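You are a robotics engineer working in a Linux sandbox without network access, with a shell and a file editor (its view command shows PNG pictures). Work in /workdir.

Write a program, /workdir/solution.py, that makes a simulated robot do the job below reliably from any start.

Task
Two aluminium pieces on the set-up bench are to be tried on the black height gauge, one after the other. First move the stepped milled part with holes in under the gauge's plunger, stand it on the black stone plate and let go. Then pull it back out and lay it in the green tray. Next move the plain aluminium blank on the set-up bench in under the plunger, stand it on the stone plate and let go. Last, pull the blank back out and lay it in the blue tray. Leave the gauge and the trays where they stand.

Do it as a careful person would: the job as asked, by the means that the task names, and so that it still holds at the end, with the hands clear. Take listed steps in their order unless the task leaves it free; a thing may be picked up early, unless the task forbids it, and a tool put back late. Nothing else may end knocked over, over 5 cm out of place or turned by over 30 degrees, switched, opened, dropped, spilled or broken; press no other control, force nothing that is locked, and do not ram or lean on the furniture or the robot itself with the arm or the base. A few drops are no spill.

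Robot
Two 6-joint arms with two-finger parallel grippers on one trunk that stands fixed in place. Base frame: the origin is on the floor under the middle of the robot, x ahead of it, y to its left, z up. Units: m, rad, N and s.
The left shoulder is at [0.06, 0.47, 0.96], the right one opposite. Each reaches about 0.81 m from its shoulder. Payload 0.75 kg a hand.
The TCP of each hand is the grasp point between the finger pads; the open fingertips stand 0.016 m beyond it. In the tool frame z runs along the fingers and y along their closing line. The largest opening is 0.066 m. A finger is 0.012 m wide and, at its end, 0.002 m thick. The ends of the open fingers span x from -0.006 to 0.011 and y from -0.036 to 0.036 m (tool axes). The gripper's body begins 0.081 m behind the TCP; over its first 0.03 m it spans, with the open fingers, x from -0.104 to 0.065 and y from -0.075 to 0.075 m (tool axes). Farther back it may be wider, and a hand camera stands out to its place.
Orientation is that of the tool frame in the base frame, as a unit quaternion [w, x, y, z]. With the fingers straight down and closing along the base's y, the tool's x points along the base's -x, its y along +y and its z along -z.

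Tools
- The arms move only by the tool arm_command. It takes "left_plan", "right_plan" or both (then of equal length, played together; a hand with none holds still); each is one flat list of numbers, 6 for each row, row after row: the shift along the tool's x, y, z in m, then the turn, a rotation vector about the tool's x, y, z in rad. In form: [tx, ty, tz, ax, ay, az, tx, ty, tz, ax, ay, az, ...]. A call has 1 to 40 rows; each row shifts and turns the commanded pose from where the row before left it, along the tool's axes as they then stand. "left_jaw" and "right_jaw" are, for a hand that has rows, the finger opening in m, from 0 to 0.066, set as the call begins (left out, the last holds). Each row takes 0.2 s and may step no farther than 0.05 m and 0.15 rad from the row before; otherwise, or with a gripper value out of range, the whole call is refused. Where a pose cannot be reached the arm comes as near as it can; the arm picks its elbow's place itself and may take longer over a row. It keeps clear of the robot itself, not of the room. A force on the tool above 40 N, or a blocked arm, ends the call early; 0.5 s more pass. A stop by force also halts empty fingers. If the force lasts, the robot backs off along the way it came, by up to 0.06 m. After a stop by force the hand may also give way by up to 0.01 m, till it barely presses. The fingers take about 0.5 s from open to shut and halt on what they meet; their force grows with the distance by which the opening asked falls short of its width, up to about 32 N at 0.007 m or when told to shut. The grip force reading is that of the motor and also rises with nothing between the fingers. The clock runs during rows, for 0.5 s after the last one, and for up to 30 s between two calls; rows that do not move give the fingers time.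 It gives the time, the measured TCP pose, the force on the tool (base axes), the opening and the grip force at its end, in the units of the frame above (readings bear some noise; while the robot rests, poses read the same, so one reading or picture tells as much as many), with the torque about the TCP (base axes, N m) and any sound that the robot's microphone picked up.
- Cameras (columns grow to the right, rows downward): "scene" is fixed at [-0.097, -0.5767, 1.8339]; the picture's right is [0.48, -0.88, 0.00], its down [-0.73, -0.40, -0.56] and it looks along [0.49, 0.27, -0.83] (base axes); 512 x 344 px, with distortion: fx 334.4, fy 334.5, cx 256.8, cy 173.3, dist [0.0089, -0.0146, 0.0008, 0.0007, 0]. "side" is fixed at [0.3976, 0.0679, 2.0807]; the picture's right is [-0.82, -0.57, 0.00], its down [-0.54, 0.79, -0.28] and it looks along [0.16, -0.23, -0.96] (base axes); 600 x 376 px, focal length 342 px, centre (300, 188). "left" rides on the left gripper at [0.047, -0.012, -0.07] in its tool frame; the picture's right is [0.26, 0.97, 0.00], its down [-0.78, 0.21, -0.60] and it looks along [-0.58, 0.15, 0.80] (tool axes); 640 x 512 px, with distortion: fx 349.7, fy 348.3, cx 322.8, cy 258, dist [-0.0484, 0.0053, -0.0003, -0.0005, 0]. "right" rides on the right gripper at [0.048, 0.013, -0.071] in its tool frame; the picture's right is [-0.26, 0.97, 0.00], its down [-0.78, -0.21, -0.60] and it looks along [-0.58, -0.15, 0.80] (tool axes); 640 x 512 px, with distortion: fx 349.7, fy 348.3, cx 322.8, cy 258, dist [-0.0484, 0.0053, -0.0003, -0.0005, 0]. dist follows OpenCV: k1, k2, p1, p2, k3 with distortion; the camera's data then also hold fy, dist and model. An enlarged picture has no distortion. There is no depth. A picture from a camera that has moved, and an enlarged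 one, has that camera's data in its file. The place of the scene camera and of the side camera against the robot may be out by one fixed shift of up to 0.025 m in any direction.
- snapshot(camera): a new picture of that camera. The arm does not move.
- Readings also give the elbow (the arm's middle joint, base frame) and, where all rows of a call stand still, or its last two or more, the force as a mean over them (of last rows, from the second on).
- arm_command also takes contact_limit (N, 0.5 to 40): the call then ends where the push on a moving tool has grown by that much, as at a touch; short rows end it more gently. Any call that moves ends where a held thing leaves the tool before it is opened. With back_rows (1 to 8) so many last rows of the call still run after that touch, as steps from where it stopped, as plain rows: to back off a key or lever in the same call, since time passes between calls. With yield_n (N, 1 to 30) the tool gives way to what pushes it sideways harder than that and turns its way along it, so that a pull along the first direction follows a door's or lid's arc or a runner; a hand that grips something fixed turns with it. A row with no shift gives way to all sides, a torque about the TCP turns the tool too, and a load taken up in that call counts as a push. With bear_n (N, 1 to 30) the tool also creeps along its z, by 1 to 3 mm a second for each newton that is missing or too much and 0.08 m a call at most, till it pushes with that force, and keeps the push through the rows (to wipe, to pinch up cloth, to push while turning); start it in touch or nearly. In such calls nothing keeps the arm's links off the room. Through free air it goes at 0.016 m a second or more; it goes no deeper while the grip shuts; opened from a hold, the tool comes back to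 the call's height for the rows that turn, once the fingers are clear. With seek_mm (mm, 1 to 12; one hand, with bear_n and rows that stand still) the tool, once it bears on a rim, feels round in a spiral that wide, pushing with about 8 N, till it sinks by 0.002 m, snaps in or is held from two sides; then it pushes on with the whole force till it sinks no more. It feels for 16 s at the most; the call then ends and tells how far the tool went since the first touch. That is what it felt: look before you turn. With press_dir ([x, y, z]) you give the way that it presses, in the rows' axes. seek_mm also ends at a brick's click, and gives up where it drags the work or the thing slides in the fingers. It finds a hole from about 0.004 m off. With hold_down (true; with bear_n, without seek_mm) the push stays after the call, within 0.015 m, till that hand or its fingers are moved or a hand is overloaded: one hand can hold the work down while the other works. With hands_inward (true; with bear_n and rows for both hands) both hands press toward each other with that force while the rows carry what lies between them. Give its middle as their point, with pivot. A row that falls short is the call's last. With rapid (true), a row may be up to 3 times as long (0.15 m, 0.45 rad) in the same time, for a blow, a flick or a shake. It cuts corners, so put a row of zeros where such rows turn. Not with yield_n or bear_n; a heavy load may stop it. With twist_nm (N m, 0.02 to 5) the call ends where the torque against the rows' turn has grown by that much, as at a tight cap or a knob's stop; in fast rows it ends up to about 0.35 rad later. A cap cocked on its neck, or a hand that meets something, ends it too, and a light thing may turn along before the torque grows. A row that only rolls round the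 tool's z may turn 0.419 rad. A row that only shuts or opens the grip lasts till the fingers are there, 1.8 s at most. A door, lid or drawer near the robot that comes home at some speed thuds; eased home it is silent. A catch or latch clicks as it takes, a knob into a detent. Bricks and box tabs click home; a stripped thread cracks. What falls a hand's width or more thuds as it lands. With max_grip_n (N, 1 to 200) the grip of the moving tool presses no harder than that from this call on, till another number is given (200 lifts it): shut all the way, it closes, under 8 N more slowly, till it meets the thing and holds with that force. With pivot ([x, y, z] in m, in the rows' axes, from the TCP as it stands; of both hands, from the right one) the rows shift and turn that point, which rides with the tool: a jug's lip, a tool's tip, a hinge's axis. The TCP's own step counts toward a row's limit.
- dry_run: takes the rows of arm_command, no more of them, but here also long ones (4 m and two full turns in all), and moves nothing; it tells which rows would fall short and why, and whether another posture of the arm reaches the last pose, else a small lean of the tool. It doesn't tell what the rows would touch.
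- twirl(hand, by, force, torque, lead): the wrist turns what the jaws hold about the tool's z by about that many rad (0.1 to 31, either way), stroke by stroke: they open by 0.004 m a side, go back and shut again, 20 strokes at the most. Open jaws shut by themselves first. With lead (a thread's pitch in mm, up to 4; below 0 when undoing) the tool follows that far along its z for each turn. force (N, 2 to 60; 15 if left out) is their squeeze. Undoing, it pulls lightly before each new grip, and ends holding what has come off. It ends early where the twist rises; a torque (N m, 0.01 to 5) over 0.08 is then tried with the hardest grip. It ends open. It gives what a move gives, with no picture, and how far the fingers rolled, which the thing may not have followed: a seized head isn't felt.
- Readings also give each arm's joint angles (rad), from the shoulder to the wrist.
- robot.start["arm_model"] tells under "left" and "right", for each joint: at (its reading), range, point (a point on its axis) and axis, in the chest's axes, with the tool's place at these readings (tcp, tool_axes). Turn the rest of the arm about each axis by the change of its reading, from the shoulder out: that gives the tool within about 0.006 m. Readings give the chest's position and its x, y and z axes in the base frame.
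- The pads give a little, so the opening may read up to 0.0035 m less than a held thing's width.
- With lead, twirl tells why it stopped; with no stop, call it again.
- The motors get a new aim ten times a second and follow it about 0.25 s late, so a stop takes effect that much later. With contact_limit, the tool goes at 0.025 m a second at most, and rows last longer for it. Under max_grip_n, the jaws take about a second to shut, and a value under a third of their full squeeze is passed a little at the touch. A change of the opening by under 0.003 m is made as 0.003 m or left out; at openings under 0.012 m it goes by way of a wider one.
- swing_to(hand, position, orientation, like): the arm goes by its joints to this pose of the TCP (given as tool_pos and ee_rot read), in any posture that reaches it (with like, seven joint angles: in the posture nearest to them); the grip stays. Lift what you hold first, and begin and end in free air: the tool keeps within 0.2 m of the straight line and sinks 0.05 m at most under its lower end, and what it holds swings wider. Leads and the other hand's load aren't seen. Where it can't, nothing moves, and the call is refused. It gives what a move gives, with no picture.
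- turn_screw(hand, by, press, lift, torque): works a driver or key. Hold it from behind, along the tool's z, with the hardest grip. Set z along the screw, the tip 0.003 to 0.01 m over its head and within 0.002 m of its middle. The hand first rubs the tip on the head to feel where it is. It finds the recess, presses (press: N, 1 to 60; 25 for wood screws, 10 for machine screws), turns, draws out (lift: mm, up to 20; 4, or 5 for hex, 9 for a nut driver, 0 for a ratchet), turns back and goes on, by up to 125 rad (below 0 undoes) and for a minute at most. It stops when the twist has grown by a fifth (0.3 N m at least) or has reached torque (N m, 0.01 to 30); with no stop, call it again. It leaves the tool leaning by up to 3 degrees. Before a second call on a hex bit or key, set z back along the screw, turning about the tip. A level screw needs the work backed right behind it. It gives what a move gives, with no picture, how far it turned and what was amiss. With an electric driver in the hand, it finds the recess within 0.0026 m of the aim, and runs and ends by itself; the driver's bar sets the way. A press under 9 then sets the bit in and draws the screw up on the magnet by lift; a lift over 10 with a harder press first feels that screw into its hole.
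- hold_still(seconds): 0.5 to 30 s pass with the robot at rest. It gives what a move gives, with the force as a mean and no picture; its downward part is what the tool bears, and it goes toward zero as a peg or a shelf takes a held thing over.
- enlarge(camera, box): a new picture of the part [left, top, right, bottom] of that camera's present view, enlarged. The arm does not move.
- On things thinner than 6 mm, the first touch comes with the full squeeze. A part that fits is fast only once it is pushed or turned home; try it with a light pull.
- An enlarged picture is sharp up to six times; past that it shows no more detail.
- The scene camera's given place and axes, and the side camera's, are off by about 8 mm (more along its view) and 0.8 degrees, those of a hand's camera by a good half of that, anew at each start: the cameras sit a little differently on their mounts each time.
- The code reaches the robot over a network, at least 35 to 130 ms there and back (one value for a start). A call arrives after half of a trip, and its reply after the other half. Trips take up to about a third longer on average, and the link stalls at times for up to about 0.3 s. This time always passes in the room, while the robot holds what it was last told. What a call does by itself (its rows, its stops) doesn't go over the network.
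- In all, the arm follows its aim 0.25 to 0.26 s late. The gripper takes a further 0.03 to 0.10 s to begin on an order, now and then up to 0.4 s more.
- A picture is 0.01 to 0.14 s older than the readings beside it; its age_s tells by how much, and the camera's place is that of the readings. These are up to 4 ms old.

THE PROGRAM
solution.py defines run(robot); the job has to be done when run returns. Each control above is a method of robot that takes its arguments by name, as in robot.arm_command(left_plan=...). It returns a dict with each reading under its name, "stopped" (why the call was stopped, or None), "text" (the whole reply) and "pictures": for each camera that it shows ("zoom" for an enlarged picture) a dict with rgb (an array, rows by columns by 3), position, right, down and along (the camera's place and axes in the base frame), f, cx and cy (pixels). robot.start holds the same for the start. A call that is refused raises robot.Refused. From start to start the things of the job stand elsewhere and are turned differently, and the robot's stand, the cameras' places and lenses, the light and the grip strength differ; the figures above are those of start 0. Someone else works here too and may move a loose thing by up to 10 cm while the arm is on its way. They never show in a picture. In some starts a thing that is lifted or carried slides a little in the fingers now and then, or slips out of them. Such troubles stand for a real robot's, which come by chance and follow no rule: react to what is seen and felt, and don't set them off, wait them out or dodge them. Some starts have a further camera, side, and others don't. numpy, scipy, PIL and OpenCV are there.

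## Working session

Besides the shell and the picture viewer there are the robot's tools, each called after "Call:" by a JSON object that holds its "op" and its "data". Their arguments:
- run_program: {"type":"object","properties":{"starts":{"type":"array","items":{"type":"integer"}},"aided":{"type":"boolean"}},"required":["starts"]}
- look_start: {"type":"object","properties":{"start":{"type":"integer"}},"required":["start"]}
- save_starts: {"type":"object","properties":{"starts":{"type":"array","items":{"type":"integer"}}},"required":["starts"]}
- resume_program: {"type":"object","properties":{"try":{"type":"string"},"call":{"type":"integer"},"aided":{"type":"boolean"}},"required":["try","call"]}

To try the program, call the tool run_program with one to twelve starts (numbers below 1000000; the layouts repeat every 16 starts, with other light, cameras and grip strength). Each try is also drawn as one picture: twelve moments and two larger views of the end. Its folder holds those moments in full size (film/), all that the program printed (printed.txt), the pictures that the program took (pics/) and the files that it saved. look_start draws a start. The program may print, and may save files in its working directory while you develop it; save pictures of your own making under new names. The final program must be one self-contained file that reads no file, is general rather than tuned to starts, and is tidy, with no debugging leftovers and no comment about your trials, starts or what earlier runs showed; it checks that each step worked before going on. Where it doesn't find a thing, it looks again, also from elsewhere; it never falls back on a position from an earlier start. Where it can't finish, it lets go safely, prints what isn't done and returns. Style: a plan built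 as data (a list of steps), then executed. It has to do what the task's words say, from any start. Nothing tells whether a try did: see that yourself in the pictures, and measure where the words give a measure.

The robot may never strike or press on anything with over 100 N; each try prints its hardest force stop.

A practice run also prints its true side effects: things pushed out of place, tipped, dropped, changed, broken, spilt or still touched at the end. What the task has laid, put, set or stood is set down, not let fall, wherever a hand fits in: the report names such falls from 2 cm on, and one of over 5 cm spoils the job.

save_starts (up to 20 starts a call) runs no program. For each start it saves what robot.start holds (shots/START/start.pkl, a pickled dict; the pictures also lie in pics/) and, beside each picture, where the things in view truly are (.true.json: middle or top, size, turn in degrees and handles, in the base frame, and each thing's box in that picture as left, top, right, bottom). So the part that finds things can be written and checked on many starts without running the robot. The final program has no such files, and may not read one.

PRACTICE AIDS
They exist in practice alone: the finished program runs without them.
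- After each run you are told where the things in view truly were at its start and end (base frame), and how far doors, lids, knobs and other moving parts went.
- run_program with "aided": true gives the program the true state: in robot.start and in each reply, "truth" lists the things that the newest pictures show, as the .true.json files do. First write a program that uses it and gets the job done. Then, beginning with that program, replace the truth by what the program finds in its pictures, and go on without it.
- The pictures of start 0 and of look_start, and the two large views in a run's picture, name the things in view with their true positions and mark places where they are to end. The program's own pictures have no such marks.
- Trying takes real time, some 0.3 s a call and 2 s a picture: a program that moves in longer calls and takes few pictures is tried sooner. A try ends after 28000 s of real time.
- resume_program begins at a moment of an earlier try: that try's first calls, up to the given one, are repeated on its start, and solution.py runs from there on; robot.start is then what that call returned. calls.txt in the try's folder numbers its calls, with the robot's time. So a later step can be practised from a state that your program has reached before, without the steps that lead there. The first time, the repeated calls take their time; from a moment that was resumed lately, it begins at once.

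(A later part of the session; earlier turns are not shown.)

```bash
cd /workdir; cat src/f_plan.py
```

```text
# --------------------------------------------------------------------------
# Choosing grips and ways
# --------------------------------------------------------------------------

STAND_OFF = 0.075  # how far back along its fingers a hand begins an approach
LOOKOUT = 0.048  # how far back it takes its last look
HOOK_DEPTH = 0.016  # how far it comes down to hook a piece
LOW_RISE, HIGH_RISE = 0.024, 0.05  # how far the plunger is lifted for a piece to pass under it, and for fingers
SPREAD = 0.04  # how far from its middle a sliding piece bears on what is under it
LIFT, SLIDE, DRAG, PUSH = "lift", "slide", "drag", "push"

# hold is the pose that the tool makes for, in the piece's frame, and width is the opening that it takes. way holds the
# tool's poses from there on; with shut fingers, they too are in the piece's frame. goal is where the piece ends, and
# rise is how high the left hand holds the plunger meanwhile.
Motion = namedtuple("Motion", "cost arm manner hold width way goal rise", defaults=(np.inf, *[None] * 6, 0.0))


def clearance(points, poses, obstacles):
    """For each pose, how far the points that it carries stay from the obstacles and from the bench."""
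    moved = apply(poses, points)
    return np.min([moved[..., 2] - BENCH] + [body.distance(moved) for body in obstacles], axis=0).min(-1)


def cramp(room, wanted=0.014):
    """A cost that grows as room gets scarce."""
    return np.where(room < 0.003, np.inf, (np.maximum(wanted - room, 0) / 0.005) ** 2)


def least(things, costs, count):
    """At most that many of the things, those of least finite cost, and their costs."""
    best = np.argsort(costs)[:min(np.isfinite(costs).sum(), count)]
    return things[best], costs[best]


def cheapest(costs, surcharge):
    """The least total of a cost and its surcharge, and its index; surcharges are worked out only as needed."""
    order = least(np.arange(len(costs)), costs, 8000)[0]
    best = np.inf, 0
    for first in range(0, len(order), 200):
        batch = order[first:first + 200]
        if costs[batch[0]] >= best[0]:
            break
        totals = costs[batch] + surcharge(batch)
        best = min(best, (totals.min(), batch[totals.argmin()]))
    return best


def pad_pose(point, heading, dip):
    """The tool's pose that has the fingers touch at the point."""
    return tool_pose(point, heading, dip) @ inverse(PAD)


def squared(hold):
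    """A hold of a piece once the shutting fingers have turned the piece square to them."""
    pad = (hold @ PAD)[..., :3, 3]
    return upright(pad, -wrapped(bearing(hold[..., 1]), np.pi / 2)) @ shifted(hold, -pad)


def leaving_effort(arm, poses):
    """The effort of drawing the hand back along its fingers from the poses; its last part need not be exact."""
    return 0.3 * arm.effort(backed(poses, 0.025)) + 0.2 * arm.effort(backed(poses, STAND_OFF), least_bend=0.3)


def approach_effort(arm, poses, load=0.0):
    return arm.effort(poses, load) + leaving_effort(arm, poses)


def approach_room(arm, poses, obstacles):
    return np.min([clearance(arm.points, backed(poses, way), obstacles) for way in (0.0, 0.035, STAND_OFF)], axis=0)


def passing_room(points, starts, ends, obstacles):
    """How far the points stay from the obstacles on each of the straight ways from the starts to the ends."""
    return np.min([clearance(points, partway(starts, ends, share), obstacles) for share in span(0, 1, 0.25)], axis=0)


def holds(arm, piece, pose, lifting, obstacles):
    """The arm's best holds of a piece at that pose, and their costs. One that is only slid may be held off centre."""
    quarters = (0, 1, 2, 3) if piece.length < OPEN - 0.009 else (0, 2)
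    skews, exact = span(-15, 15, 7.5), not lifting and pose[2, 3] > BENCH + PLATE_TOP / 2
    dips = (20, 25, 30, 35, 40, 45, 50, 57, 65, 73, 81, 88) if lifting else span(16, 46, 2.5)
    quarter, skew, dip, back = combinations(quarters, skews, dips, span(0.0, 0.033, 0.0055))
    across = quarter % 2 == 1
    points = UP * (piece.height - 0.011) - back[:, None] * level(quarter * np.pi / 2)
    grips = pad_pose(points, quarter * np.pi / 2 + skew * DEGREE, dip * DEGREE)
    costs = (skew / 9) ** 2 + across + (back / (0.007 if lifting else 0.022)) ** 2 + ((dip - 55) / 50) ** 2
    costs += approach_effort(arm, pose @ grips, piece.mass * lifting) + 10 * exact * (skew != 0)
    costs[(back > np.where(across, piece.width, piece.length) / 2 - 0.005) | (across & (skew != 0))] = np.inf
    grips, costs = least(grips, costs, 400)
    return least(grips, costs + cramp(approach_room(arm, pose @ grips, obstacles)), 90)


def plan_motion(arm, piece, pose, routes, route_costs, lifting, obstacles):
    """The arm's best Motion to bring a piece from pose along one of the routes, which are rows of its poses.

    A lifted piece may land a bit tilted.
    """
    grips, grip_costs = holds(arm, piece, pose, lifting, obstacles)
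    routes = np.concatenate([routes, routes @ upright(np.zeros(3), np.pi)])
    tilts = np.array([0.0, -5.0, 5.0, -10.0, 10.0] if lifting else [0.0])
    tilted = squared(grips) @ (PAD @ frame(turn(LEFT, tilts * DEGREE)) @ inverse(PAD))[:, None]
    ways = routes[:, None, None] @ tilted[:, :, None]
    yawing = wrapped(bearing(routes[:, -1, :, 0]) - bearing(pose[:, 0]))
    first = arm.joints_for(pose @ grips)
    changes = arm.joints_for(ways) - first[:, None]
    rolling, raising = np.abs(changes[..., 3::2]).max((-1, -2)), np.maximum(-changes[..., -1, 1], 0) * lifting
    costs = np.tile(route_costs, 2)[:, None, None] + (tilts[:, None] / 7) ** 2 + grip_costs
    costs += arm.effort(ways, piece.mass * (lifting or routes.shape[1] > 1)).max(-1)
    costs += np.minimum(arm.overstrain(first, piece.mass) / 0.2, raising / 0.015) ** 2
    costs += (yawing[:, None, None] ** 2 + (rolling / 1.5) ** 4) * (0.2 if lifting else 2.0)
    across = np.abs(grips[:, 1, 1]) < 0.7
    if routes.shape[1] > 1:
        costs[..., across] = np.inf
    ways, shut = ways.reshape(-1, *routes.shape[1:]), hand_points(arm.side, piece.width)
    skirt = piece.raised[piece.raised[:, 2] == piece.raised[:, 2].min()]

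    def surcharge(batch):
        way, grip = ways[batch], grips[batch % len(grips)]
        rooms = [approach_room(arm, way[:, -1], obstacles), clearance(shut, way, obstacles).min(1)]
        for share in () if lifting else (0.0, 0.35, 0.7):
            passing = partway(pose @ grip, way[:, 0], share)
            rooms.append(clearance(shut, passing, obstacles))
            rooms.append(clearance(skirt, passing @ inverse(squared(grip)), obstacles) + 0.014 * (1 - share))
        return leaving_effort(arm, way[:, -1]) + cramp(np.min(rooms, axis=0))

    cost, best = cheapest(costs.ravel(), surcharge)
    if np.isinf(cost):
        return Motion()
    route, _, grip = np.unravel_index(best, costs.shape)
    width = piece.length if across[grip] else piece.width
    return Motion(cost, arm, LIFT if lifting else SLIDE, grips[grip], width, ways[best], routes[route, -1])


def over_middle(piece, poses):
    """The tool's poses, moved on their level to above the middle of the piece."""
    return shifted(poses, (piece.place - poses[..., :3, 3]) * (1, 1, 0))


def pointing(tip, heading, dip, roll):
    """The tool's pose that has the shut fingers end at tip."""
    return tool_pose(tip, heading, dip) @ frame(turn(UP, roll)) @ inverse(FINGERTIP)


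def hooks(arm, piece, obstacles):
    """The arm's best poses for hooking its shut fingers over the far edge of a piece's top, and their costs."""
    aside, swing, dip, roll = combinations(span(-0.012, 0.012, 0.006), span(-40, 40, 8), span(26, 61, 5),
                                           span(-165, 180, 15))
    heading = bearing(piece.place - arm.chain.shoulder) + swing * DEGREE - piece.yaw
    way, start = level(heading), aside[:, None] * level(heading + np.pi / 2) + UP * piece.height
    runs = ((piece.length / 2, piece.width / 2) - start[:, :2] * np.sign(way[:, :2])) / (np.abs(way[:, :2]) + 1e-9)
    squareness = np.abs(way[np.arange(len(way)), runs.argmin(1)])
    poses = pointing(np.zeros(3), heading, dip * DEGREE, roll * DEGREE)
    slope = apply(poses @ FINGERTIP, finger_edges(0.0, ((0, 3), (1, 4), (2, 5)), 1.0)[:, 3:6])[..., 2].min(1) / 0.058
    poses = piece.pose @ shifted(poses, start + way * (runs.min(1, keepdims=True) + 0.012) - np.outer(0.012 * slope, UP))
    costs = (aside / 0.009) ** 2 + (roll / 100) ** 2 + ((slope - 0.6) / 0.2) ** 2 + (1 - squareness) / 0.08
    costs[(slope < 0.22) | (np.ptp(runs, axis=1) < 0.006)] = np.inf
    poses, costs = least(poses, costs + approach_effort(arm, poses), 3000)
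    shut = hand_points(arm.side, 0.0)
    poses, costs = least(poses, costs + cramp(clearance(shut, poses, obstacles), 0.0), 500)
    above = shifted(poses, UP * HOOK_DEPTH)
    lookout, stand_off = (backed(over_middle(piece, above), way) for way in (LOOKOUT, STAND_OFF))
    rooms = [passing_room(arm.points, stand_off, lookout, [*obstacles, piece]),
             passing_room(shut, lookout, above, obstacles), passing_room(shut, above, poses, obstacles)]
    return least(poses, costs + cramp(np.min(rooms, axis=0)), 90)


def plan_drag(arm, piece, goals, goal_costs, obstacles):
    """The arm's best Motion to hook a piece and draw it back to one of the goals, without turning it."""
    starts, costs = hooks(arm, piece, obstacles)
    ends, shut = goals @ inverse(piece.pose) @ starts, hand_points(arm.side, 0.0)
    askew = wrapped(bearing(piece.place - goals[..., :3, 3]) - bearing(starts[..., 2]))
    costs = goal_costs[:, None] + costs + arm.effort(ends) + np.where(np.abs(askew) < 0.8, (askew / 0.25) ** 2, np.inf)
    ends = ends.reshape(-1, 4, 4)

    def surcharge(batch):
        start, end = starts[batch % len(starts)], ends[batch]
        above = shifted(end, UP * HOOK_DEPTH)
        away = backed(above, STAND_OFF)
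        rooms = [passing_room(shut, start, end, obstacles), passing_room(shut, above, away, obstacles)]
        return cramp(np.min([*rooms, clearance(arm.points, away, obstacles)], axis=0))

    cost, best = cheapest(costs.ravel(), surcharge)
    if np.isinf(cost):
        return Motion()
    goal, hook = divmod(best, len(starts))
    way = np.array([shifted(starts[hook], UP * HOOK_DEPTH), starts[hook], ends[best]])
    back = inverse(piece.pose)
    return Motion(cost, arm, DRAG, back @ over_middle(piece, way[0]), 0.0, back @ way, goals[goal, 0])


def pushing_starts(arm, piece, tip, obstacles):
    """The arm's best poses that have its shut fingers end at tip, beside the piece, and their costs."""
    swing, dip, roll = combinations(span(-45, 45, 9), span(20, 60, 8), span(-150, 180, 30))
    poses = pointing(tip, bearing(tip - arm.chain.shoulder) + swing * DEGREE, dip * DEGREE, roll * DEGREE)
    poses, costs = least(poses, approach_effort(arm, poses) + (roll / 100) ** 2, len(poses))
    shut = hand_points(arm.side, 0.0)
    poses, costs = least(poses, costs + cramp(clearance(shut, poses, [*obstacles, piece]), 0.0), 100)
    lookout = backed(poses, LOOKOUT)
    rooms = [passing_room(arm.points, backed(poses, STAND_OFF), lookout, [*obstacles, piece]),
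             passing_room(shut, lookout, poses, obstacles)]
    return least(poses, costs + cramp(np.min(rooms, axis=0)), 20)


def pushes(arm, piece, obstacles):
    """The Motions in which the arm's shut fingers push against a side of a piece, which turns as it slides."""
    slants, runs = combinations(span(-24, 24, 12) * DEGREE, (0.012, 0.024, 0.036))
    shut, half = hand_points(arm.side, 0.0), np.array([piece.length, piece.width, 0.0]) / 2
    for side, share in zip(*combinations(span(0, 270, 90) * DEGREE, span(-1, 1, 0.5))):
        outward = level(side)
        point = outward * half + share * np.cross(UP, outward) * (half - 0.008) + UP * (piece.height - 0.013)
        tip = apply(piece.pose, point + 0.011 * outward)
        starts, costs = pushing_starts(arm, piece, tip, obstacles)
        for slant, run in zip(slants, runs) if len(starts) else ():
            yaw = run * np.cross(point, -level(side + slant))[2] / SPREAD ** 2
            goal = piece.pose @ upright(-run * level(side + slant + yaw / 2), yaw)
            touches, ends = (shifted(starts, apply(pose, point + 0.003 * outward) - tip) for pose in (piece.pose, goal))
            away = backed(ends, STAND_OFF)
            rooms = [passing_room(shut, touches, ends, obstacles), passing_room(shut, ends, away, obstacles),
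                     clearance(arm.points, away, obstacles)]
            totals = costs + (slant / 0.3) ** 2 + arm.effort(ends) + cramp(np.min(rooms, axis=0))
            totals[distance_to(piece.solids, apply(inverse(goal) @ ends, shut)).min(1) < -0.004] = np.inf
            if np.isfinite(totals.min()):
                way = inverse(piece.pose) @ np.array([starts, touches, ends])[:, totals.argmin()]
                yield Motion(totals.min(), arm, PUSH, way[0], 0.0, way, goal)


def loose_holds(arm, piece, obstacles):
    """The arm's best holds of a fallen piece, across any two of its faces and from any side; their costs and widths."""
    grips, costs, widths = [], [], []
    for solid in np.unique([piece.solids[0], block(piece.width, piece.length, 0.0, piece.height)], axis=0):
        for axis in np.flatnonzero((solid[3:6] > 0.01) & (2 * solid[3:6] < OPEN - 0.009)):
            steps, room = span(-0.015, 0.015, 0.005), np.maximum(solid[3:6] - 0.007, 0.0) * (np.arange(3) != axis)
            pads = np.column_stack(combinations(steps, steps, steps)) + piece.middle
            pads = np.unique(np.clip(pads, solid[:3] - room, solid[:3] + room), axis=0)
            square = np.roll(np.eye(3), axis - 1, axis=0)
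            attitudes = np.array([square, square @ turn(UP, np.pi)])[:, None] @ turn(LEFT, span(0, 350, 10) * DEGREE)
            grips.append((frame(attitudes, pads[:, None, None]) @ inverse(PAD)).reshape(-1, 4, 4))
            levers = np.linalg.norm(np.delete(pads - piece.middle, axis, axis=1), axis=1)
            costs.append(np.repeat((levers * piece.mass / 0.0025) ** 2, 72))
            widths.append(np.full(72 * len(pads), 2 * solid[3 + axis]))
    grips, costs, widths = map(np.concatenate, (grips, costs, widths))
    poses = piece.pose @ grips
    costs += approach_effort(arm, poses, piece.mass) + np.where(poses[:, 2, 2] < -0.2, 0.0, np.inf)
    order, costs = least(np.arange(len(grips)), costs, 900)
    for width in np.unique(widths):
        alike = widths[order] == width
        fingers = apply(grips[order[alike]], hand_points(arm.side, width + 0.008))
        costs[alike] += cramp(distance_to(piece.solids, fingers).min(1), 0.0)
    order, costs = least(order, costs + cramp(approach_room(arm, poses[order], obstacles)), 120)
    return grips[order], costs, widths[order]


def plan_righting(arm, piece, goals, goal_costs, obstacles):
    """The arm's best Motion to lift a fallen piece and turn it to one of the goals."""
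    grips, grip_costs, widths = loose_holds(arm, piece, obstacles)
    ends = goals[:, None] @ grips
    rolling = np.abs(arm.joints_for(ends) - arm.joints_for(piece.pose @ grips))[..., 3::2].max(-1)
    costs = goal_costs[:, None] + grip_costs + arm.effort(ends, piece.mass) + (rolling / 1.5) ** 2
    costs[ends[..., 2, 2] > -0.3] = np.inf
    ends = ends.reshape(-1, 4, 4)

    def surcharge(batch):
        start, end = piece.pose @ grips[batch % len(grips)], ends[batch]
        passing = [arm.effort(shifted(partway(start, end, share), UP * 0.07)) for share in span(0.0, 0.9, 0.1)]
        return np.max(passing, axis=0) + leaving_effort(arm, end) + cramp(approach_room(arm, end, obstacles))

    cost, best = cheapest(costs.ravel(), surcharge)
    if np.isinf(cost):
        return Motion()
    goal, grip = divmod(best, len(grips))
    return Motion(cost, arm, LIFT, grips[grip], widths[grip], ends[best, None], goals[goal])


def best_of(motions):
    return min(motions, key=lambda motion: motion.cost, default=Motion())


def tipping_routes(piece, pose, goals, costs, gauge):
    """Routes from pose to the goals on which a piece lifts the plunger by itself, and their costs."""
    leans, beyond, lifts = np.transpose([(0, -15, 0), *piece.tipping, (0, 1000 * piece.width / 2, 0)])
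    pivots = frame(position=-np.outer(np.sign(leans), LEFT) * piece.solids[0, 4])
    route, mirror = frame(turn(AHEAD, -leans * DEGREE)) @ pivots, np.diag([1.0, -1.0, 1.0, 1.0])
    route[:, 1, 3] += beyond / 1000 - apply(route, (0.0, piece.width / 2, piece.height))[:, 1]
    route[:, 2, 3] += lifts / 1000
    route[0, 0, 3] = -piece.length / 2 - 0.01
    routes = np.concatenate([goals @ route, goals @ mirror @ route @ mirror])
    firsts = routes[:, 0, :3, 3]
    lead_in = shifted(pose, np.array([0.3, 0.6])[:, None, None] * (firsts - pose[:3, 3]))
    room = clearance(piece.raised, lead_in, [gauge]).min(0)
    costs = np.tile(costs, 2) + cramp(room, 0.01) + (np.linalg.norm(firsts - pose[:3, 3], axis=1) / 0.05) ** 2
    return least(routes, costs, 60)


def free_goals(piece, goals, costs, obstacles):
    """The best of the goals where the piece has room to stand, as routes of one pose, and their costs."""
    return least(goals[:, None], costs + cramp(clearance(piece.raised, goals, obstacles)), 300)


def carrying_way(arm, piece, hold, start, end, obstacles):
    """Joints from above start to above end that keep the hand and its piece low but clear; None if there are none.

    The way bows toward the robot to pass what is tall, and dips the hand to keep the wrist from straightening.
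    Where the load is too much for the shoulder, the elbow does the lifting.
    """
    points = np.vstack([arm.points, hand_points(arm.side, piece.width), apply(inverse(hold), piece.points)])
    points, first = np.unique(points, axis=0), arm.joints_for(start)
    lifts, line = span(0.012, 0.08, 0.004), straight(start, end, 0.012)
    steps = np.arange(len(line))
    middle = np.sin(steps / steps[-1] * np.pi).clip(0) ** 0.6
    lean = min(first[1], arm.joints_for(end)[1]) if arm.overstrain(first, piece.mass) else -np.pi
    best = np.inf, None
    for extra, bow, dip in sorted((20 * bow + dip / 15, bow, dip) for bow in span(0, 0.1, 0.02) for dip in (0, 9, 18)):
        if extra >= best[0]:
            break
        way = shifted(line @ frame(turn(LEFT, dip * DEGREE * middle)), -np.outer(middle, AHEAD * bow))
        joints = arm.chain.leant(arm.joints_for(shifted(way[:, None], np.outer(lifts, UP))), lean)
        poses = arm.pose_at(joints)
        room = np.minimum(clearance(points, poses, obstacles), 0.019)
        lowest = (room >= room.max(1, keepdims=True) - 0.002).argmax(1)
        chosen = steps, (lowest - 2 * (np.abs(steps[:, None] - steps) - 1).clip(0)).max(1)
        cost = extra + cramp(room[chosen].min(), 0.017) + 0.5 * arm.effort(poses[chosen], piece.mass).mean()
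        if cost < best[0]:
            best = cost, joints[chosen]
    return best[1]


def drawn_back(arm, joints):
    """Joints that have the hand steeper, higher and nearer the shoulder."""
    pose = arm.pose_at(joints)
    position = pose[:3, 3] + UP * 0.06 - 0.08 * level(joints[0])
    heading = joints[0] + 0.6 * wrapped(bearing(pose[:, 1]) - np.pi / 2 - joints[0])
    return arm.joints_for(tool_pose(position, heading, 60 * DEGREE), least_bend=0.5)


def drawn_in(arm, joints):
    """Joints that have the hand nearer the shoulder, and no higher."""
    return arm.joints_for(shifted(arm.pose_at(joints), -0.08 * level(joints[0])))


def resting(arm):
    return arm.chain.joints(tool_pose(arm.chain.shoulder + (0.3, 0.0, 0.15), 0.0, 75 * DEGREE))


def leg(arm, start, end):
    """Joints from start to end, with the hand going straight where the arm can do that smoothly."""
    joints = arm.joints_for(straight(arm.pose_at(start), arm.pose_at(end), 0.01))
    smooth = np.abs(np.diff(joints, axis=0)).max() < 0.25 and joints[:, 4].min() > arm.LOW[4]
    return joints if smooth else np.linspace(start, end, 30)


def travelling_way(arm, goal, obstacles):
    """Joints on a way to the goal for an empty hand, with as few detours as leave room enough."""
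    leave, enter = drawn_back(arm, arm.joints), drawn_back(arm, goal)
    wanted = min(0.028, clearance(arm.points, arm.pose_at(np.array([arm.joints, goal])), obstacles).min() - 0.003)
    best = -np.inf, None
    for stops in ([], [leave], [enter], [leave, enter], [leave, drawn_back(arm, leave), drawn_back(arm, enter), enter],
                  [drawn_in(arm, arm.joints), drawn_in(arm, goal)], [leave, resting(arm), enter]):
        route = np.vstack([leg(arm, start, end) for start, end in zip([arm.joints, *stops], [*stops, goal])])
        room = clearance(arm.points, arm.pose_at(route), obstacles).min()
        if room >= wanted:
            return route
        best = max(best, (room, route), key=lambda way: way[0])
    if best[0] < min(0.008, wanted - 0.002):
        raise Setback(f"there is no free way for the {arm.side} hand")
    return best[1]


def viewpoint(arm, point, distance, obstacles):
    """Joints from which the hand's camera has the point in plain view, about that far ahead of the fingers."""
    swing, dip, extra = combinations((0, -12, 12, -25, 25), span(35, 75, 5), span(0.0, 0.15, 0.025))
    poses = tool_pose(point, bearing(point - arm.chain.shoulder) + swing * DEGREE, dip * DEGREE)
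    poses = poses @ frame(position=np.outer(distance + extra, (0.22, 0.0, -1.0)))
    costs = arm.effort(poses) + (swing / 25) ** 2 + ((dip - 60) / 15) ** 2 + extra / 0.04
    cost, best = cheapest(costs, lambda batch: cramp(clearance(arm.points, poses[batch], obstacles), 0.035))
    return arm.joints_for(poses[best]) if np.isfinite(cost) else None


def plunger_hold(arm, gauge, rise):
    """A pose that grips the plunger by its knob and from which it can be lifted by rise; None if there is none."""
    heading, dip = combinations(span(-60, 60, 4), span(2, 38, 4))
    poses = backed(pad_pose(gauge.place + UP * KNOB_HEIGHT, heading * DEGREE, dip * DEGREE), -0.002)
    ends = np.array([poses, shifted(poses, UP * rise)])
    costs = approach_effort(arm, ends).mean(0) + (dip / 40) ** 2
    cost, best = cheapest(costs, lambda batch: cramp(approach_room(arm, ends[:, batch], [gauge]).min(0), 0.018))
    return poses[best] if np.isfinite(cost) else None
```

```bash
cd /workdir; sed -n 1,340p src/g_job.py
```

```text
# --------------------------------------------------------------------------
# The job
# --------------------------------------------------------------------------

PLATE_YAWS = span(-67.5, 105, 7.5) * DEGREE
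TIPPING_COST = 15.0  # tipping a piece in under the plunger is for where the left hand cannot lift that
FETCHING_COST = 10.0  # lifting the plunger high is for a piece that has got behind it
NUDGING_COST = 30.0  # dragging or pushing a piece is for where no good grip reaches it
TILES = np.column_stack(combinations(WORK_MIDDLE[0], span(-0.8, 0.6, 0.2), BENCH))  # spots that a search looks at


class Job:
    """The steps of the job. Each says whether a look has shown it to be done."""

    def __init__(self, robot):
        self.gauge = Gauge()
        self.trays = blue, green = Tray("blue tray", 2), Tray("green tray", 1)
        self.things = {thing.name: thing for thing in (blue, self.gauge, green, milled_part(), blank())}
        self.map = Map(list(self.things.values()))
        self.cameras = [FixedCamera(robot, name, self.map) for name in ("scene", "side")
                        if name in robot.start["pictures"]]
        self.arms = self.right, self.left = [Arm(robot, side, self.map) for side in ("right", "left")]
        self.acquainted = set()
        self.rise = 0.0  # how high the left hand holds the plunger

    # Steps

    def get_ready(self):
        """Swing each arm ahead by its waist alone, which takes it out of any doorway, and bring it to rest."""
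        for arm in self.arms:
            for joints in (arm.joints * (0, 1, 1, 1, 1, 1), resting(arm)):
                arm.follow(joints[None], 0.04, learn=False)
            arm.anchor()
        return True

    def survey(self):
        pictures = {}
        for thing in self.things.values():
            if thing.pose is None:
                self.find(thing, pictures)
        return True

    def stand_on_plate(self, piece, tray):
        """Stand the piece before the plunger, turned so that it can be slid in and pulled out again."""
        self.get_bearings(self.right)
        goals = self.plunger_goals(piece, tray)
        starts = self.gauge.pose @ upright((-0.05, -0.042, PLATE_TOP), PLATE_YAWS)
        costs = np.minimum([self.helped_slide(piece, start, goals, LOW_RISE).cost for start in starts], 60.0)
        if costs.min() > TIPPING_COST:
            costs = np.minimum(costs, [self.tipped_entry(piece, start, goals).cost for start in starts])
        self.carry(piece, lambda: self.plate_goals(piece, self.right, costs))
        return self.stands_on(piece, self.gauge)

    def slide_under(self, piece, tray):
        """Slide the piece in while the left hand holds the plunger up; where that cannot be done, tip it in."""
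        def plan():
            goals = self.plunger_goals(piece, tray)
            helped = self.helped_slide(piece, piece.pose, goals, LOW_RISE)
            return best_of([helped, self.tipped_entry(piece, piece.pose, goals)])

        arm = self.right
        if not self.is_under_plunger(piece):
            if not (self.stands_on(piece, self.gauge) and plan().cost < 45 or self.stand_on_plate(piece, tray)):
                return False
            arm = self.move(piece, plan).arm or arm
        self.look_at(arm, piece)
        return self.is_under_plunger(piece)

    def pull_out(self, piece, tray):
        """Slide the piece out, if possible toward the arm that is to carry it on."""
        def plan():
            for user in (carrier, self.other(carrier)):
                goals = self.unblocked(piece, *self.plate_goals(piece, user))
                motion = self.best_motion(piece, piece.pose, goals, False)
                if motion.cost < 25:
                    return motion
            return best_of(self.detours(piece))

        arm = carrier = self.carrier(tray)
        if not self.is_clear_of_plunger(piece):
            arm = self.move(piece, plan).arm or arm
        self.look_at(arm, piece)
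        return self.is_clear_of_plunger(piece)

    def lay(self, piece, tray):
        """Carry the piece to the tray; from where no one arm can do that, by way of the plate."""
        if not (self.is_clear_of_plunger(piece) or self.pull_out(piece, tray)):
            return False
        self.look_at(self.carrier(tray), tray, 0.22)
        direct = self.best_motion(piece, piece.pose, self.tray_goals(piece, tray))
        if direct.arm is None and not self.stands_on(piece, self.gauge):
            self.carry(piece, lambda: self.plate_goals(piece, self.carrier(tray)))
        self.carry(piece, lambda: self.tray_goals(piece, tray))
        self.look_at(self.carrier(tray), tray, 0.22)
        return self.stands_on(piece, tray)

    def stand_clear(self):
        for arm in self.arms:
            self.rest(arm)
        return True

    # Where the pieces are, and where they may go

    @staticmethod
    def stands_on(piece, stand):
        if isinstance(stand, Tray):
            return stand.margin(apply(piece.pose, piece.points)).min() > 0.0
        return stand.margin(piece.place) > 0.004

    def is_under_plunger(self, piece):
        return piece.gap_to(self.gauge.place, piece.pose) < -0.005

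    def is_clear_of_plunger(self, piece):
        return piece.gap_to(self.gauge.place, piece.pose) > 0.008

    def nearest_arm(self, body):
        return min(self.arms, key=lambda arm: arm.distance(body.place))

    def other(self, arm):
        return self.left if arm is self.right else self.right

    def carrier(self, tray):
        """The arm that takes a piece from the gauge to the tray."""
        return self.nearest_arm(tray if self.left.distance(self.gauge.place) < 0.8 else self.gauge)

    def plunger_goals(self, piece, tray):
        """Poses of the piece under the plunger, best if central and if it is easy to pull out again."""
        yaw, short = combinations(span(-60, 85, 5) * DEGREE, span(0.0, piece.length / 2 - 0.012, 0.006))
        goals = self.gauge.pose @ upright(UP * PLATE_TOP - short[:, None] * level(yaw), yaw)
        pulls = [holds(self.carrier(tray), piece, goal, False, [self.gauge])[1].min(initial=np.inf) for goal in goals]
        return least(goals[:, None], pulls + (short / 0.01) ** 2, len(goals))

    def plate_goals(self, piece, arm, yaw_costs=np.zeros(len(PLATE_YAWS))):
        """Poses on the plate that are clear of the plunger, toward the arm's side."""
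        x, y, turns = combinations(span(-0.06, -0.02, 0.008), span(-0.05, 0.06, 0.008), range(len(PLATE_YAWS)))
        goals = self.gauge.pose @ upright(np.c_[x, y, np.full(len(x), PLATE_TOP)], PLATE_YAWS[turns])
        places = goals[:, :3, 3]
        beyond = arm.distance(places) - min(arm.distance(self.gauge.place) - 0.06, 0.71)
        costs = (np.maximum(0.028 - self.gauge.margin(places), 0) / 0.009) ** 2 + (beyond / 0.02) ** 2
        return free_goals(piece, goals, costs + yaw_costs[turns], self.map.placed(but=piece))

    def tray_goals(self, piece, tray):
        x, y, yaws = combinations(span(-0.075, 0.075, 0.025), span(-0.066, 0.066, 0.022), span(0, 165, 15) * DEGREE)
        goals = tray.pose @ upright(np.c_[x, y, np.full(len(x), TRAY_FLOOR)], yaws)
        return free_goals(piece, goals, (x ** 2 + y ** 2) / 0.05 ** 2, self.map.placed(but=piece))

    def handy_goals(self, piece, arm, turns):
        """Poses close to the piece's, on its level, that point better at the arm or are at an easier distance."""
        def awkwardness(poses):
            swing = wrapped(bearing(poses[..., 0]) - bearing(poses[..., :3, 3] - arm.chain.shoulder), np.pi)
            return (swing / 0.44) ** 2 + ((arm.distance(poses[..., :3, 3]) - 0.63 + 0.04 * np.abs(swing)) / 0.04) ** 2

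        x, y, yaws = combinations(span(-0.08, 0.08, 0.02), span(-0.08, 0.08, 0.02), turns)
        goals = piece.pose @ upright(np.c_[x, y, np.zeros(len(x))], yaws)
        costs = awkwardness(goals) + (x ** 2 + y ** 2) / 0.08 ** 2
        return self.nearby_goals(piece, goals, np.where(costs < awkwardness(piece.pose) - 0.3, costs, np.inf))

    def nearby_goals(self, piece, goals, costs):
        """Those of the goals on the piece's level where it stands firmly and to which it can slide."""
        places = goals[:, :3, 3]
        usable = self.map.is_level(places, 0.018) & (self.map.floor(places) == self.map.floor(piece.place))
        goals = free_goals(piece, goals, np.where(usable, costs, np.inf), self.map.placed(but=piece))
        return self.unblocked(piece, *goals)

    def unblocked(self, piece, routes, costs):
        """Those of the goals that the piece can get to without meeting a plunger that hangs beside it."""
        if self.is_under_plunger(piece) or len(routes) == 0:
            return routes, costs
        changes = difference(routes[:, 0], piece.pose)
        changes[:, 5] = wrapped(changes[:, 5], np.pi)
        gaps = [piece.gap_to(self.gauge.place, nudged(piece.pose, share * changes)) for share in span(0.0, 1.0, 0.05)]
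        room = np.min(gaps, axis=0) - min(gaps[0][0] - 0.004, 0.004)
        return least(routes, costs + cramp(room, 0.008), len(routes))

    def righting_goals(self, piece):
        """Poses in the nearest tray, tipped on an edge: best those from which the piece comes to stand."""
        tray = min(self.trays, key=lambda tray: np.linalg.norm(tray.place - piece.place))
        angles = np.outer((1, -1), (0, 15, 30, 42, 90, 105, 138, 150, 165, 180)).ravel() * DEGREE
        attitudes = frame(np.vstack([turn(AHEAD, angles), turn(LEFT, angles)])) @ frame(position=-piece.middle)
        attitudes = shifted(attitudes, -np.outer(apply(attitudes, piece.points)[..., 2].min(1), UP))
        x, y, yaws = combinations((-0.045, 0.0, 0.045), (-0.04, 0.04), span(0, 165, 15) * DEGREE)
        spots = tray.pose @ upright(np.c_[x, y, np.full(len(x), TRAY_FLOOR)], yaws)
        goals = (spots[:, None] @ attitudes).reshape(-1, 4, 4)
        goals = np.concatenate([goals, goals @ upright(np.zeros(3), np.pi)])
        leans = piece.lean(goals) / DEGREE
        others = [body for body in self.map.placed(but=piece) if body is not tray]
        costs = np.where(leans < 45, (leans / 20) ** 2, 40 + leans / 5)
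        return goals, costs + cramp(clearance(piece.points, shifted(goals, UP * 0.03), others), 0.03)

    def helped_slide(self, piece, pose, goals, rise):
        """The right hand's best Motion on the plate while the left hand holds the plunger up by rise."""
        hold = self.left.pose if self.left.held else plunger_hold(self.left, self.gauge, rise)
        if hold is None or self.gauge.margin(pose[:3, 3]) < 0.0:
            return Motion()
        obstacles = [self.gauge.lifted(rise), hand_body("left", KNOB_WIDTH, hold)]
        return plan_motion(self.right, piece, pose, *goals, False, obstacles)._replace(rise=rise)

    def tipped_entry(self, piece, pose, goals):
        """The best Motion in under the plunger for one hand alone."""
        routes, costs = tipping_routes(piece, pose, *goals, self.gauge)
        others = self.map.placed(but=piece)
        return plan_motion(self.nearest_arm(self.gauge), piece, pose, routes, costs + TIPPING_COST, False, others)

    def best_motion(self, piece, pose, goals, lifting=True):
        """The best Motion of either arm from pose to one of the goals. A lifted piece has to have a free way."""
        others = self.map.placed(but=piece)
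        motions = [plan_motion(arm, piece, pose, *goals, lifting, others) for arm in self.arms]
        for motion in sorted(motions, key=lambda motion: motion.cost):
            if motion.manner != LIFT or carrying_way(motion.arm, piece, squared(motion.hold), pose @ motion.hold,
                                                     motion.way[-1], others) is not None:
                return motion
        return Motion()

    def can_slide(self, piece):
        """Whether the piece is in no tray, which would go along."""
        return not any(self.stands_on(piece, tray) for tray in self.trays)

    def regrips(self, piece):
        """Motions in which a hand grips a piece and makes it handier for one arm or the other."""
        goals, costs = self.plate_goals(piece, self.right)
        motions = [self.helped_slide(piece, piece.pose, (goals, costs + FETCHING_COST), HIGH_RISE)]
        for user in (arm for arm in self.arms if arm.distance(piece.place) < 0.92):
            goals = self.handy_goals(piece, user, span(-90, 75, 15) * DEGREE)
            motions.append(self.best_motion(piece, piece.pose, goals))
            if self.can_slide(piece):
                motions.append(self.best_motion(piece, piece.pose, goals, False))
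        return [motion for motion in motions if motion.arm]

    def nudges(self, piece):
        """The best Motion of shut fingers to draw a piece nearer, and to push it round to where it can be gripped.

        A push is the better, the less it matters if the piece falls short or goes wide.
        """
        def grip_cost(pose):
            return min(holds(arm, piece, pose, False, others)[1].min(initial=NUDGING_COST) for arm in self.arms)

        def leads_on(motion):
            with piece.supposed_at(motion.goal):
                return self.regrips(piece)

        others, options = self.map.placed(but=piece), []
        drag = best_of(plan_drag(arm, piece, *self.handy_goals(piece, user, 0.0), others)
                       for arm in self.arms for user in self.arms)
        for push in (push for arm in self.arms for push in pushes(arm, piece, others)):
            if len(self.nearby_goals(piece, push.goal[None], 0.0)[0]) and grip_cost(push.goal) < NUDGING_COST:
                outcomes = push.goal, partway(piece.pose, push.goal, 0.7), shifted(push.goal, AHEAD * 0.007)
                away = max(push.goal[0, 3] - piece.place[0], 0.0) / 0.002
                options.append(push._replace(cost=push.cost + away + np.mean([grip_cost(end) for end in outcomes])))
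        push = next(filter(leads_on, sorted(options, key=lambda push: push.cost)[:20]), Motion())
        return [motion._replace(cost=motion.cost + NUDGING_COST) for motion in (drag, push) if motion.arm]

    def detours(self, piece):
        """Motions that make a piece handier, with a grip if there is a good one."""
        motions = self.regrips(piece)
        if best_of(motions).cost > NUDGING_COST and self.can_slide(piece):
            motions += self.nudges(piece)
        return motions

    # Looking

    def fixed_fits(self, body, tiles, pictures):
        """Seek the body on each tile with the fixed cameras; what looks like it is judged in a picture of its own."""
        for camera in self.cameras:
            for tile in tiles:
                key = camera, tile[1]
                if key not in pictures:
                    pictures[key] = camera.enlarged(tile, 0.2)
                fit = pictures[key] and self.map.search(camera.view(pictures[key]), body, tile, 0.14)
                if fit and merit(fit, body) > SEEN:
                    picture = camera.enlarged(apply(fit.placed[body], body.middle), max(body.radius + 0.04, 0.15))
                    yield picture and self.map.search(camera.view(picture), body, fit.placed[body][:3, 3], 0.03)

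    def hand_fits(self, body, tiles):
        """Seek the body on each tile with the hand that is nearer to it."""
        for tile in tiles:
            arm = min(self.arms, key=lambda arm: arm.distance(tile))
            joints = viewpoint(arm, tile, 0.25 + body.radius, self.obstacles(arm))
            if joints is not None:
                self.travel(arm, joints)
                yield self.map.search(arm.view(), body, tile, 0.16)

    def find(self, body, pictures=None):
        """Search the whole bench for a body, with the fixed cameras and, where they leave doubt, with the hands."""
        def tiles():
            guesses = [best.placed[body]] if best else [body.pose, *self.map.placed().values()]
            near = next((pose[:3, 3] for pose in guesses if pose is not None), TILES.mean(0))
            return sorted(TILES, key=lambda tile: np.linalg.norm(tile - near))

        def weigh(fits, enough):
            nonlocal best, score
            for fit in filter(None, fits):
                if merit(fit, body) > score:
                    best, score = fit, merit(fit, body)
                if score > enough:
                    return

        self.stand_clear()
        self.map.misses[body] += [] if body.pose is None else [body.place]
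        best, score = None, SEEN + 0.04
        weigh(self.fixed_fits(body, tiles(), {} if pictures is None else pictures), max(body.sure, CERTAIN))
        if score < SURE:
            weigh(self.hand_fits(body, tiles()), SURE)
        if best is None:
            self.map.misses[body].clear()
            raise Setback(f"the {body.name} is not to be found")
        self.map.adopt(best, body)
        if isinstance(body, Piece):
            self.map.loosen(body, body.doubt(0.015, 0.1))

    def find_fallen(self, piece):
        """Find a piece that may lie any way up near its place, by what all the cameras show of it together."""
        self.stand_clear()
        pictures = {camera: camera.enlarged(piece.place, 0.14) for camera in self.cameras}
        looks = [self.map.look(camera.view(picture), piece) for camera, picture in pictures.items() if picture]
        arm = self.nearest_arm(piece)
        for arm, distance in ((self.other(arm), 0.22), (arm, 0.22), (arm, 0.15)):
            joints = viewpoint(arm, piece.place + UP * 0.02, distance, self.obstacles(arm))
            if joints is not None:
                self.get_bearings(arm)
                self.travel(arm, joints)
                looks.append(self.map.look(self.hand_view(arm), piece))
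        if not (looks and self.map.search_fallen(looks, piece, 0.1)):
            self.find(piece)
        piece.fallen = False

    def hand_view(self, arm):
        view = arm.view()
        view.screens = {hand: hand.pose for hand in self.busy_hands(arm)}
        return view

    def glance(self, arm):
        """Where a hand has brought a piece near the gauge, let the gauge show where that hand is."""
        if self.gauge.margin(arm.pose[:3, 3]) > -0.04:
            fit = self.map.fit(self.hand_view(arm), {self.gauge: self.gauge.pose})
            if fit.overall - fit.strain > SURE:
                self.map.learn(fit)

    def look_at(self, arm, body, distance=0.14):
```

```bash
cd /workdir; sed -n 340,660p src/g_job.py
```

```text
    def look_at(self, arm, body, distance=0.14):
        """Have the arm's camera see a body: close up, then from farther off, then where a search finds it."""
        self.get_bearings(arm)
        if isinstance(body, Piece):
            self.map.loosen(body, body.doubt(0.004, 0.03), keep=1.0)
        for attempt in range(6):
            if attempt == 2 and isinstance(body, Piece):
                self.find_fallen(body)
                if body.is_tilted:
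                    raise Setback(f"the {body.name} has fallen over")
            elif attempt in (2, 4):
                self.find(body)
            point = body.place + UP * (PLUNGER_TIP if body is self.gauge else 0.02)
            joints = viewpoint(arm, point, distance + 0.07 * (attempt % 2), self.obstacles(arm))
            if joints is None:
                raise Setback(f"the {body.name} is out of the {arm.side} hand's sight")
            self.travel(arm, joints)
            if self.map.sight(self.hand_view(arm), body, 0.12):
                return
        raise Setback(f"the {body.name} is not where it seemed to be")

    def get_bearings(self, arm):
        """Before an arm first goes near anything, it looks at the gauge to learn how far its readings are off."""
        if arm not in self.acquainted:
            self.acquainted.add(arm)
            self.look_at(arm, self.gauge, 0.25)
            self.look_at(arm, self.gauge, 0.16)

    # Moving

    def busy_hands(self, arm):
        """The other hand, if it holds something; else it is at rest."""
        return [hand_body(other.side, other.gap, other.pose) for other in self.arms if other is not arm and other.held]

    def obstacles(self, arm):
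        """What an empty hand has to keep clear of."""
        return [self.gauge.lifted(self.rise) if body is self.gauge and self.rise else body
                for body in self.map.placed()] + self.busy_hands(arm)

    def rest(self, arm):
        if not arm.held and np.abs(arm.joints - resting(arm)).max() > 0.2:
            arm.follow(travelling_way(arm, resting(arm), self.obstacles(arm)), 0.04, learn=False)

    def travel(self, arm, joints):
        self.rest(self.other(arm))
        arm.follow(travelling_way(arm, joints, self.obstacles(arm)), 0.04, learn=False)

    def come_near(self, arm, pose, body, looks=0):
        """Bring the hand just short of a pose at the body, and say whether the body shows there, unmoved.

        The more looks from farther off have found it there, the less clearly it has to show.
        """
        before = body.pose
        self.travel(arm, arm.joints_for(backed(pose, STAND_OFF)))
        arm.reach(backed(pose, LOOKOUT), 0.004)
        seen = self.map.sight(self.hand_view(arm), body, 0.05, SEEN - 0.06 * looks)
        if seen and separation(body.pose, before) < 0.008:
            return True
        self.look_at(arm, body)
        return False

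    @staticmethod
    def close_on(arm, pose, body, width, force):
        """Go in to the pose and shut the fingers; their opening has to show the width of the body."""
        arm.reach(backed(pose, 0.035), 0.002)
        arm.reach(pose)
        hold = inverse(body.pose) @ arm.pose
        arm.held = Held(body, squared(hold) if isinstance(body, Piece) and not body.is_tilted else hold, width)
        arm.jaw(0.0, force)
        if abs(arm.gap - width) > 0.0065:
            raise Setback(f"the {arm.side} hand has not got the {body.name}")

    def move(self, piece, plan):
        """Look at the piece, grip it, carry out the Motion that plan() gives then, let go, and return that Motion."""
        motion = plan()
        self.hold_plunger(motion.rise)
        self.look_at(motion.arm or self.nearest_arm(piece), piece)
        for looks in range(4):
            motion = plan()
            self.hold_plunger(motion.rise)
            if motion.arm is None:
                return motion
            arm = motion.arm
            if not self.come_near(arm, piece.pose @ motion.hold, piece, looks):
                continue
            if motion.manner in (DRAG, PUSH):
                self.nudge(arm, piece, motion)
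            else:
                self.close_on(arm, piece.pose @ motion.hold, piece, motion.width, 200.0)
                (self.lift_over if motion.manner == LIFT else self.slide)(arm, motion.way)
                self.set_down(arm)
            self.hold_plunger(0.0)
            return motion
        raise Setback(f"the {piece.name} does not keep its place")

    def slide(self, arm, way):
        """Slide the held piece along the way, with an early glance at the gauge. A stretched arm leans on it."""
        piece = arm.held.body
        way = [partway(arm.pose, way[0], 0.5), way[0]] if len(way) == 1 else way
        for i, pose in enumerate(way, 1):
            lifted = apply(pose @ inverse(arm.held.hold), piece.points)[:, 2].min() > piece.place[2] + 0.004
            stretched = min(arm.joints[2], arm.joints_for(pose)[2]) < 0.8
            arm.bias *= lifted == (arm.load > 0)
            arm.load = piece.mass if lifted else -0.3 if stretched else -0.1
            arm.line(pose, 0.008, learn=False)
            if i == 1:
                self.glance(arm)
            goal = pose if lifted else shifted(pose, UP * (arm.pose - pose)[2, 3])
            arm.settle(goal, 0.002, 3 if i == len(way) else 1)

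    def lift_over(self, arm, way):
        """Lift the held piece and bring it to just above the end of the way."""
        piece = arm.held.body
        route = carrying_way(arm, piece, arm.held.hold, arm.pose, way[-1], self.map.placed(but=piece))
        if route is None:
            raise Setback(f"there is no free way for the {piece.name}")
        arm.load = piece.mass
        arm.reach(arm.pose_at(route[0]), 0.003)
        for part in np.array_split(route[1:], len(route) // 7 + 1):
            arm.follow(part, 0.016)
        self.glance(arm)
        arm.reach(shifted(way[-1], UP * 0.006), 0.0025)

    def nudge(self, arm, piece, motion):
        """Take shut fingers along the way of the Motion, bearing down if they drag, and take the hand off."""
        way, dragging = piece.pose @ motion.way, motion.manner == DRAG
        arm.jaw(0.0, 10.0)
        try:
            arm.reach(way[0], 0.003)
            arm.load = -0.9 * dragging
            for pose in way[1:]:
                arm.line(pose, 0.006, learn=False)
            piece.pose = motion.goal
        finally:
            self.map.loosen(piece, piece.doubt(0.01, 0.3), keep=1.0)
            arm.load = 0.0
            if dragging:
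                arm.line(shifted(arm.pose, UP * HOOK_DEPTH), 0.006, learn=False)
            arm.line(backed(arm.pose, STAND_OFF))
            arm.jaw(OPEN)

    def carry(self, piece, goals):
        """Carry the piece to one of goals(); where that is hard or cannot be done, first to a handier pose."""
        def plan():
            nonlocal direct
            wanted = goals()
            direct = self.best_motion(piece, piece.pose, wanted)
            if direct.cost < wanted[1].min(initial=np.inf) + 6:
                return direct
            options = [(motion.cost + min(self.best_motion(piece, motion.goal, wanted).cost, 100) + 3 * moves, motion)
                       for motion in self.detours(piece)]
            return min([(direct.cost, direct), *options], key=lambda option: option[0])[1]

        direct = None
        for moves in range(5):
            motion = self.move(piece, plan)
            if motion.arm is None:
                break
            self.look_at(motion.arm, piece)
            if motion is direct:
                return
        raise Setback(f"the {piece.name} lies where no hand can carry it from")

    def note_place(self, arm, doubt):
        """Put the held piece on the map, upright on what is under it, and say how high above that it is."""
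        piece = arm.held.body
        pose = arm.pose @ inverse(arm.held.hold)
        middle = apply(pose, piece.middle)
        piece.fallen |= piece.is_tilted
        piece.pose = upright(np.r_[middle[:2], self.map.floor(middle)], bearing(pose[:, 0]))
        self.map.loosen(piece, piece.doubt(doubt, 14 * doubt), keep=1.0)
        return (apply(pose, piece.points)[:, 2].min() if piece.fallen else pose[2, 3]) - piece.place[2]

    def set_down(self, arm):
        """Lower the held piece onto what is under it, let go, and draw the hand back."""
        arm.line(shifted(arm.pose, -UP * (self.note_place(arm, 0.006) + 0.004)), 0.006, learn=False)
        self.release(arm)

    def put_by(self, arm):
        """Bring the held piece, upright, over the nearest level spot that has room for it, and set it down."""
        piece, steps = arm.held.body, span(-0.08, 0.08, 0.01)
        height = max(self.note_place(arm, 0.0), 0.0) + piece.place[2]
        places = piece.place + np.column_stack(combinations(steps, steps, 0.0))
        costs = np.linalg.norm(places - piece.place, axis=1) / 0.003
        places[:, 2] = self.map.floor(places)
        costs[~self.map.is_level(places, 0.012) | (places[:, 2] > height)] = np.inf
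        goals = free_goals(piece, upright(places, piece.yaw), costs, self.map.placed(but=piece))[0]
        if len(goals) and not piece.fallen:
            arm.line(shifted(goals[0, 0], UP * (height - goals[0, 0, 2, 3])) @ arm.held.hold, 0.008)
        self.set_down(arm)

    @staticmethod
    def release(arm):
        arm.jaw(OPEN)
        arm.held, arm.load, arm.bias = None, 0.0, np.zeros((2, 6))
        arm.line(backed(arm.pose, 0.03), 0.01)
        arm.line(backed(arm.pose, STAND_OFF - 0.03))

    def hold_plunger(self, rise):
        """Have the left hand hold the plunger up by rise, or, if that is zero, not at all."""
        if rise != self.rise:
            self.let_go()
            if rise:
                self.lift_plunger(rise)

    def lift_plunger(self, rise):
        """Have the left hand take the plunger by its knob and lift it."""
        arm, gauge = self.left, self.gauge
        self.look_at(arm, gauge, 0.16)
        for looks in range(3):
            hold = plunger_hold(arm, gauge, rise)
            if hold is None:
                raise Setback("the plunger is out of the left hand's reach")
            grip = inverse(gauge.pose) @ hold
            if self.come_near(arm, hold, gauge, looks):
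                self.close_on(arm, gauge.pose @ grip, gauge, KNOB_WIDTH, 14.0)
                arm.line(shifted(arm.pose, UP * rise), 0.006)
                arm.settle(shifted(gauge.pose @ arm.held.hold, UP * rise), 0.003)
                self.rise = rise
                return
        raise Setback("the gauge does not show clearly")

    def lower_plunger(self):
        """Ease the plunger down till it all but rests, on a piece if one is under it, and let go."""
        arm = self.left
        tops = [PLATE_TOP + body.height for body in self.map.placed()
                if isinstance(body, Piece) and self.is_under_plunger(body)]
        rise = max(tops + [PLUNGER_TIP]) - PLUNGER_TIP + 0.003
        arm.line(shifted(self.gauge.pose @ arm.held.hold, UP * rise), 0.005, learn=False)
        self.rise = 0.0
        self.release(arm)

    def let_go(self):
        """Set down whatever the hands still hold."""
        for arm in self.arms:
            if arm.held and arm.held.body is self.gauge:
                self.lower_plunger()
            elif arm.held and abs(arm.gap - arm.held.width) < 0.0065:
                self.put_by(arm)
            elif arm.held:
                self.note_place(arm, 0.02)
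                arm.held.body.fallen = True
                self.release(arm)
        return True

    def set_right(self, piece):
        """Find where a fallen piece has come to rest; unless it stands, turn it upright, if need be in stages."""
        def plan():
            goals = self.righting_goals(piece)
            return best_of(plan_righting(arm, piece, *goals, self.map.placed(but=piece)) for arm in self.arms)

        for _ in range(4):
            if piece.fallen:
                self.find_fallen(piece)
            if not piece.is_tilted:
                return True
            if self.move(piece, plan).arm is None:
                raise Setback(f"there is no way to grip the fallen {piece.name}")
        return False

    def recover(self):
        """Put in order what a setback has left behind."""
        return self.let_go() and all(self.set_right(body) for body in self.map.placed() if isinstance(body, Piece))


Step = namedtuple("Step", "words action things")

PLAN = [
    Step("bring the arms to rest", Job.get_ready, ()),
    Step("find the gauge, the trays and the pieces", Job.survey, ()),
    Step("stand the milled part on the stone plate", Job.stand_on_plate, ("milled part", "green tray")),
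    Step("move the milled part in under the plunger and let go", Job.slide_under, ("milled part", "green tray")),
    Step("pull the milled part back out", Job.pull_out, ("milled part", "green tray")),
    Step("lay the milled part in the green tray", Job.lay, ("milled part", "green tray")),
    Step("stand the blank on the stone plate", Job.stand_on_plate, ("blank", "blue tray")),
    Step("move the blank in under the plunger and let go", Job.slide_under, ("blank", "blue tray")),
    Step("pull the blank back out", Job.pull_out, ("blank", "blue tray")),
    Step("lay the blank in the blue tray", Job.lay, ("blank", "blue tray")),
    Step("take the hands clear", Job.stand_clear, ()),
]
TRIES = 8


def attempt(action, *arguments):
    """Run an action, and say whether it worked."""
    try:
        return action(*arguments)
    except Setback as setback:
        print("Setback:", setback)
        return False


def run(robot):
    """Carry out the plan. Where a step keeps failing, let go, take the hands clear and say what is not done."""
    job = Job(robot)
    for number, step in enumerate(PLAN):
        things = [job.things[name] for name in step.things]
        if any(attempt(job.recover) and attempt(step.action, job, *things) for _ in range(TRIES)):
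            print("Done:", step.words)
        else:
            any(attempt(job.let_go) for _ in range(TRIES))
            attempt(job.stand_clear)
            print("Not done:", "; ".join(left.words for left in PLAN[number:-1]))
            return
```

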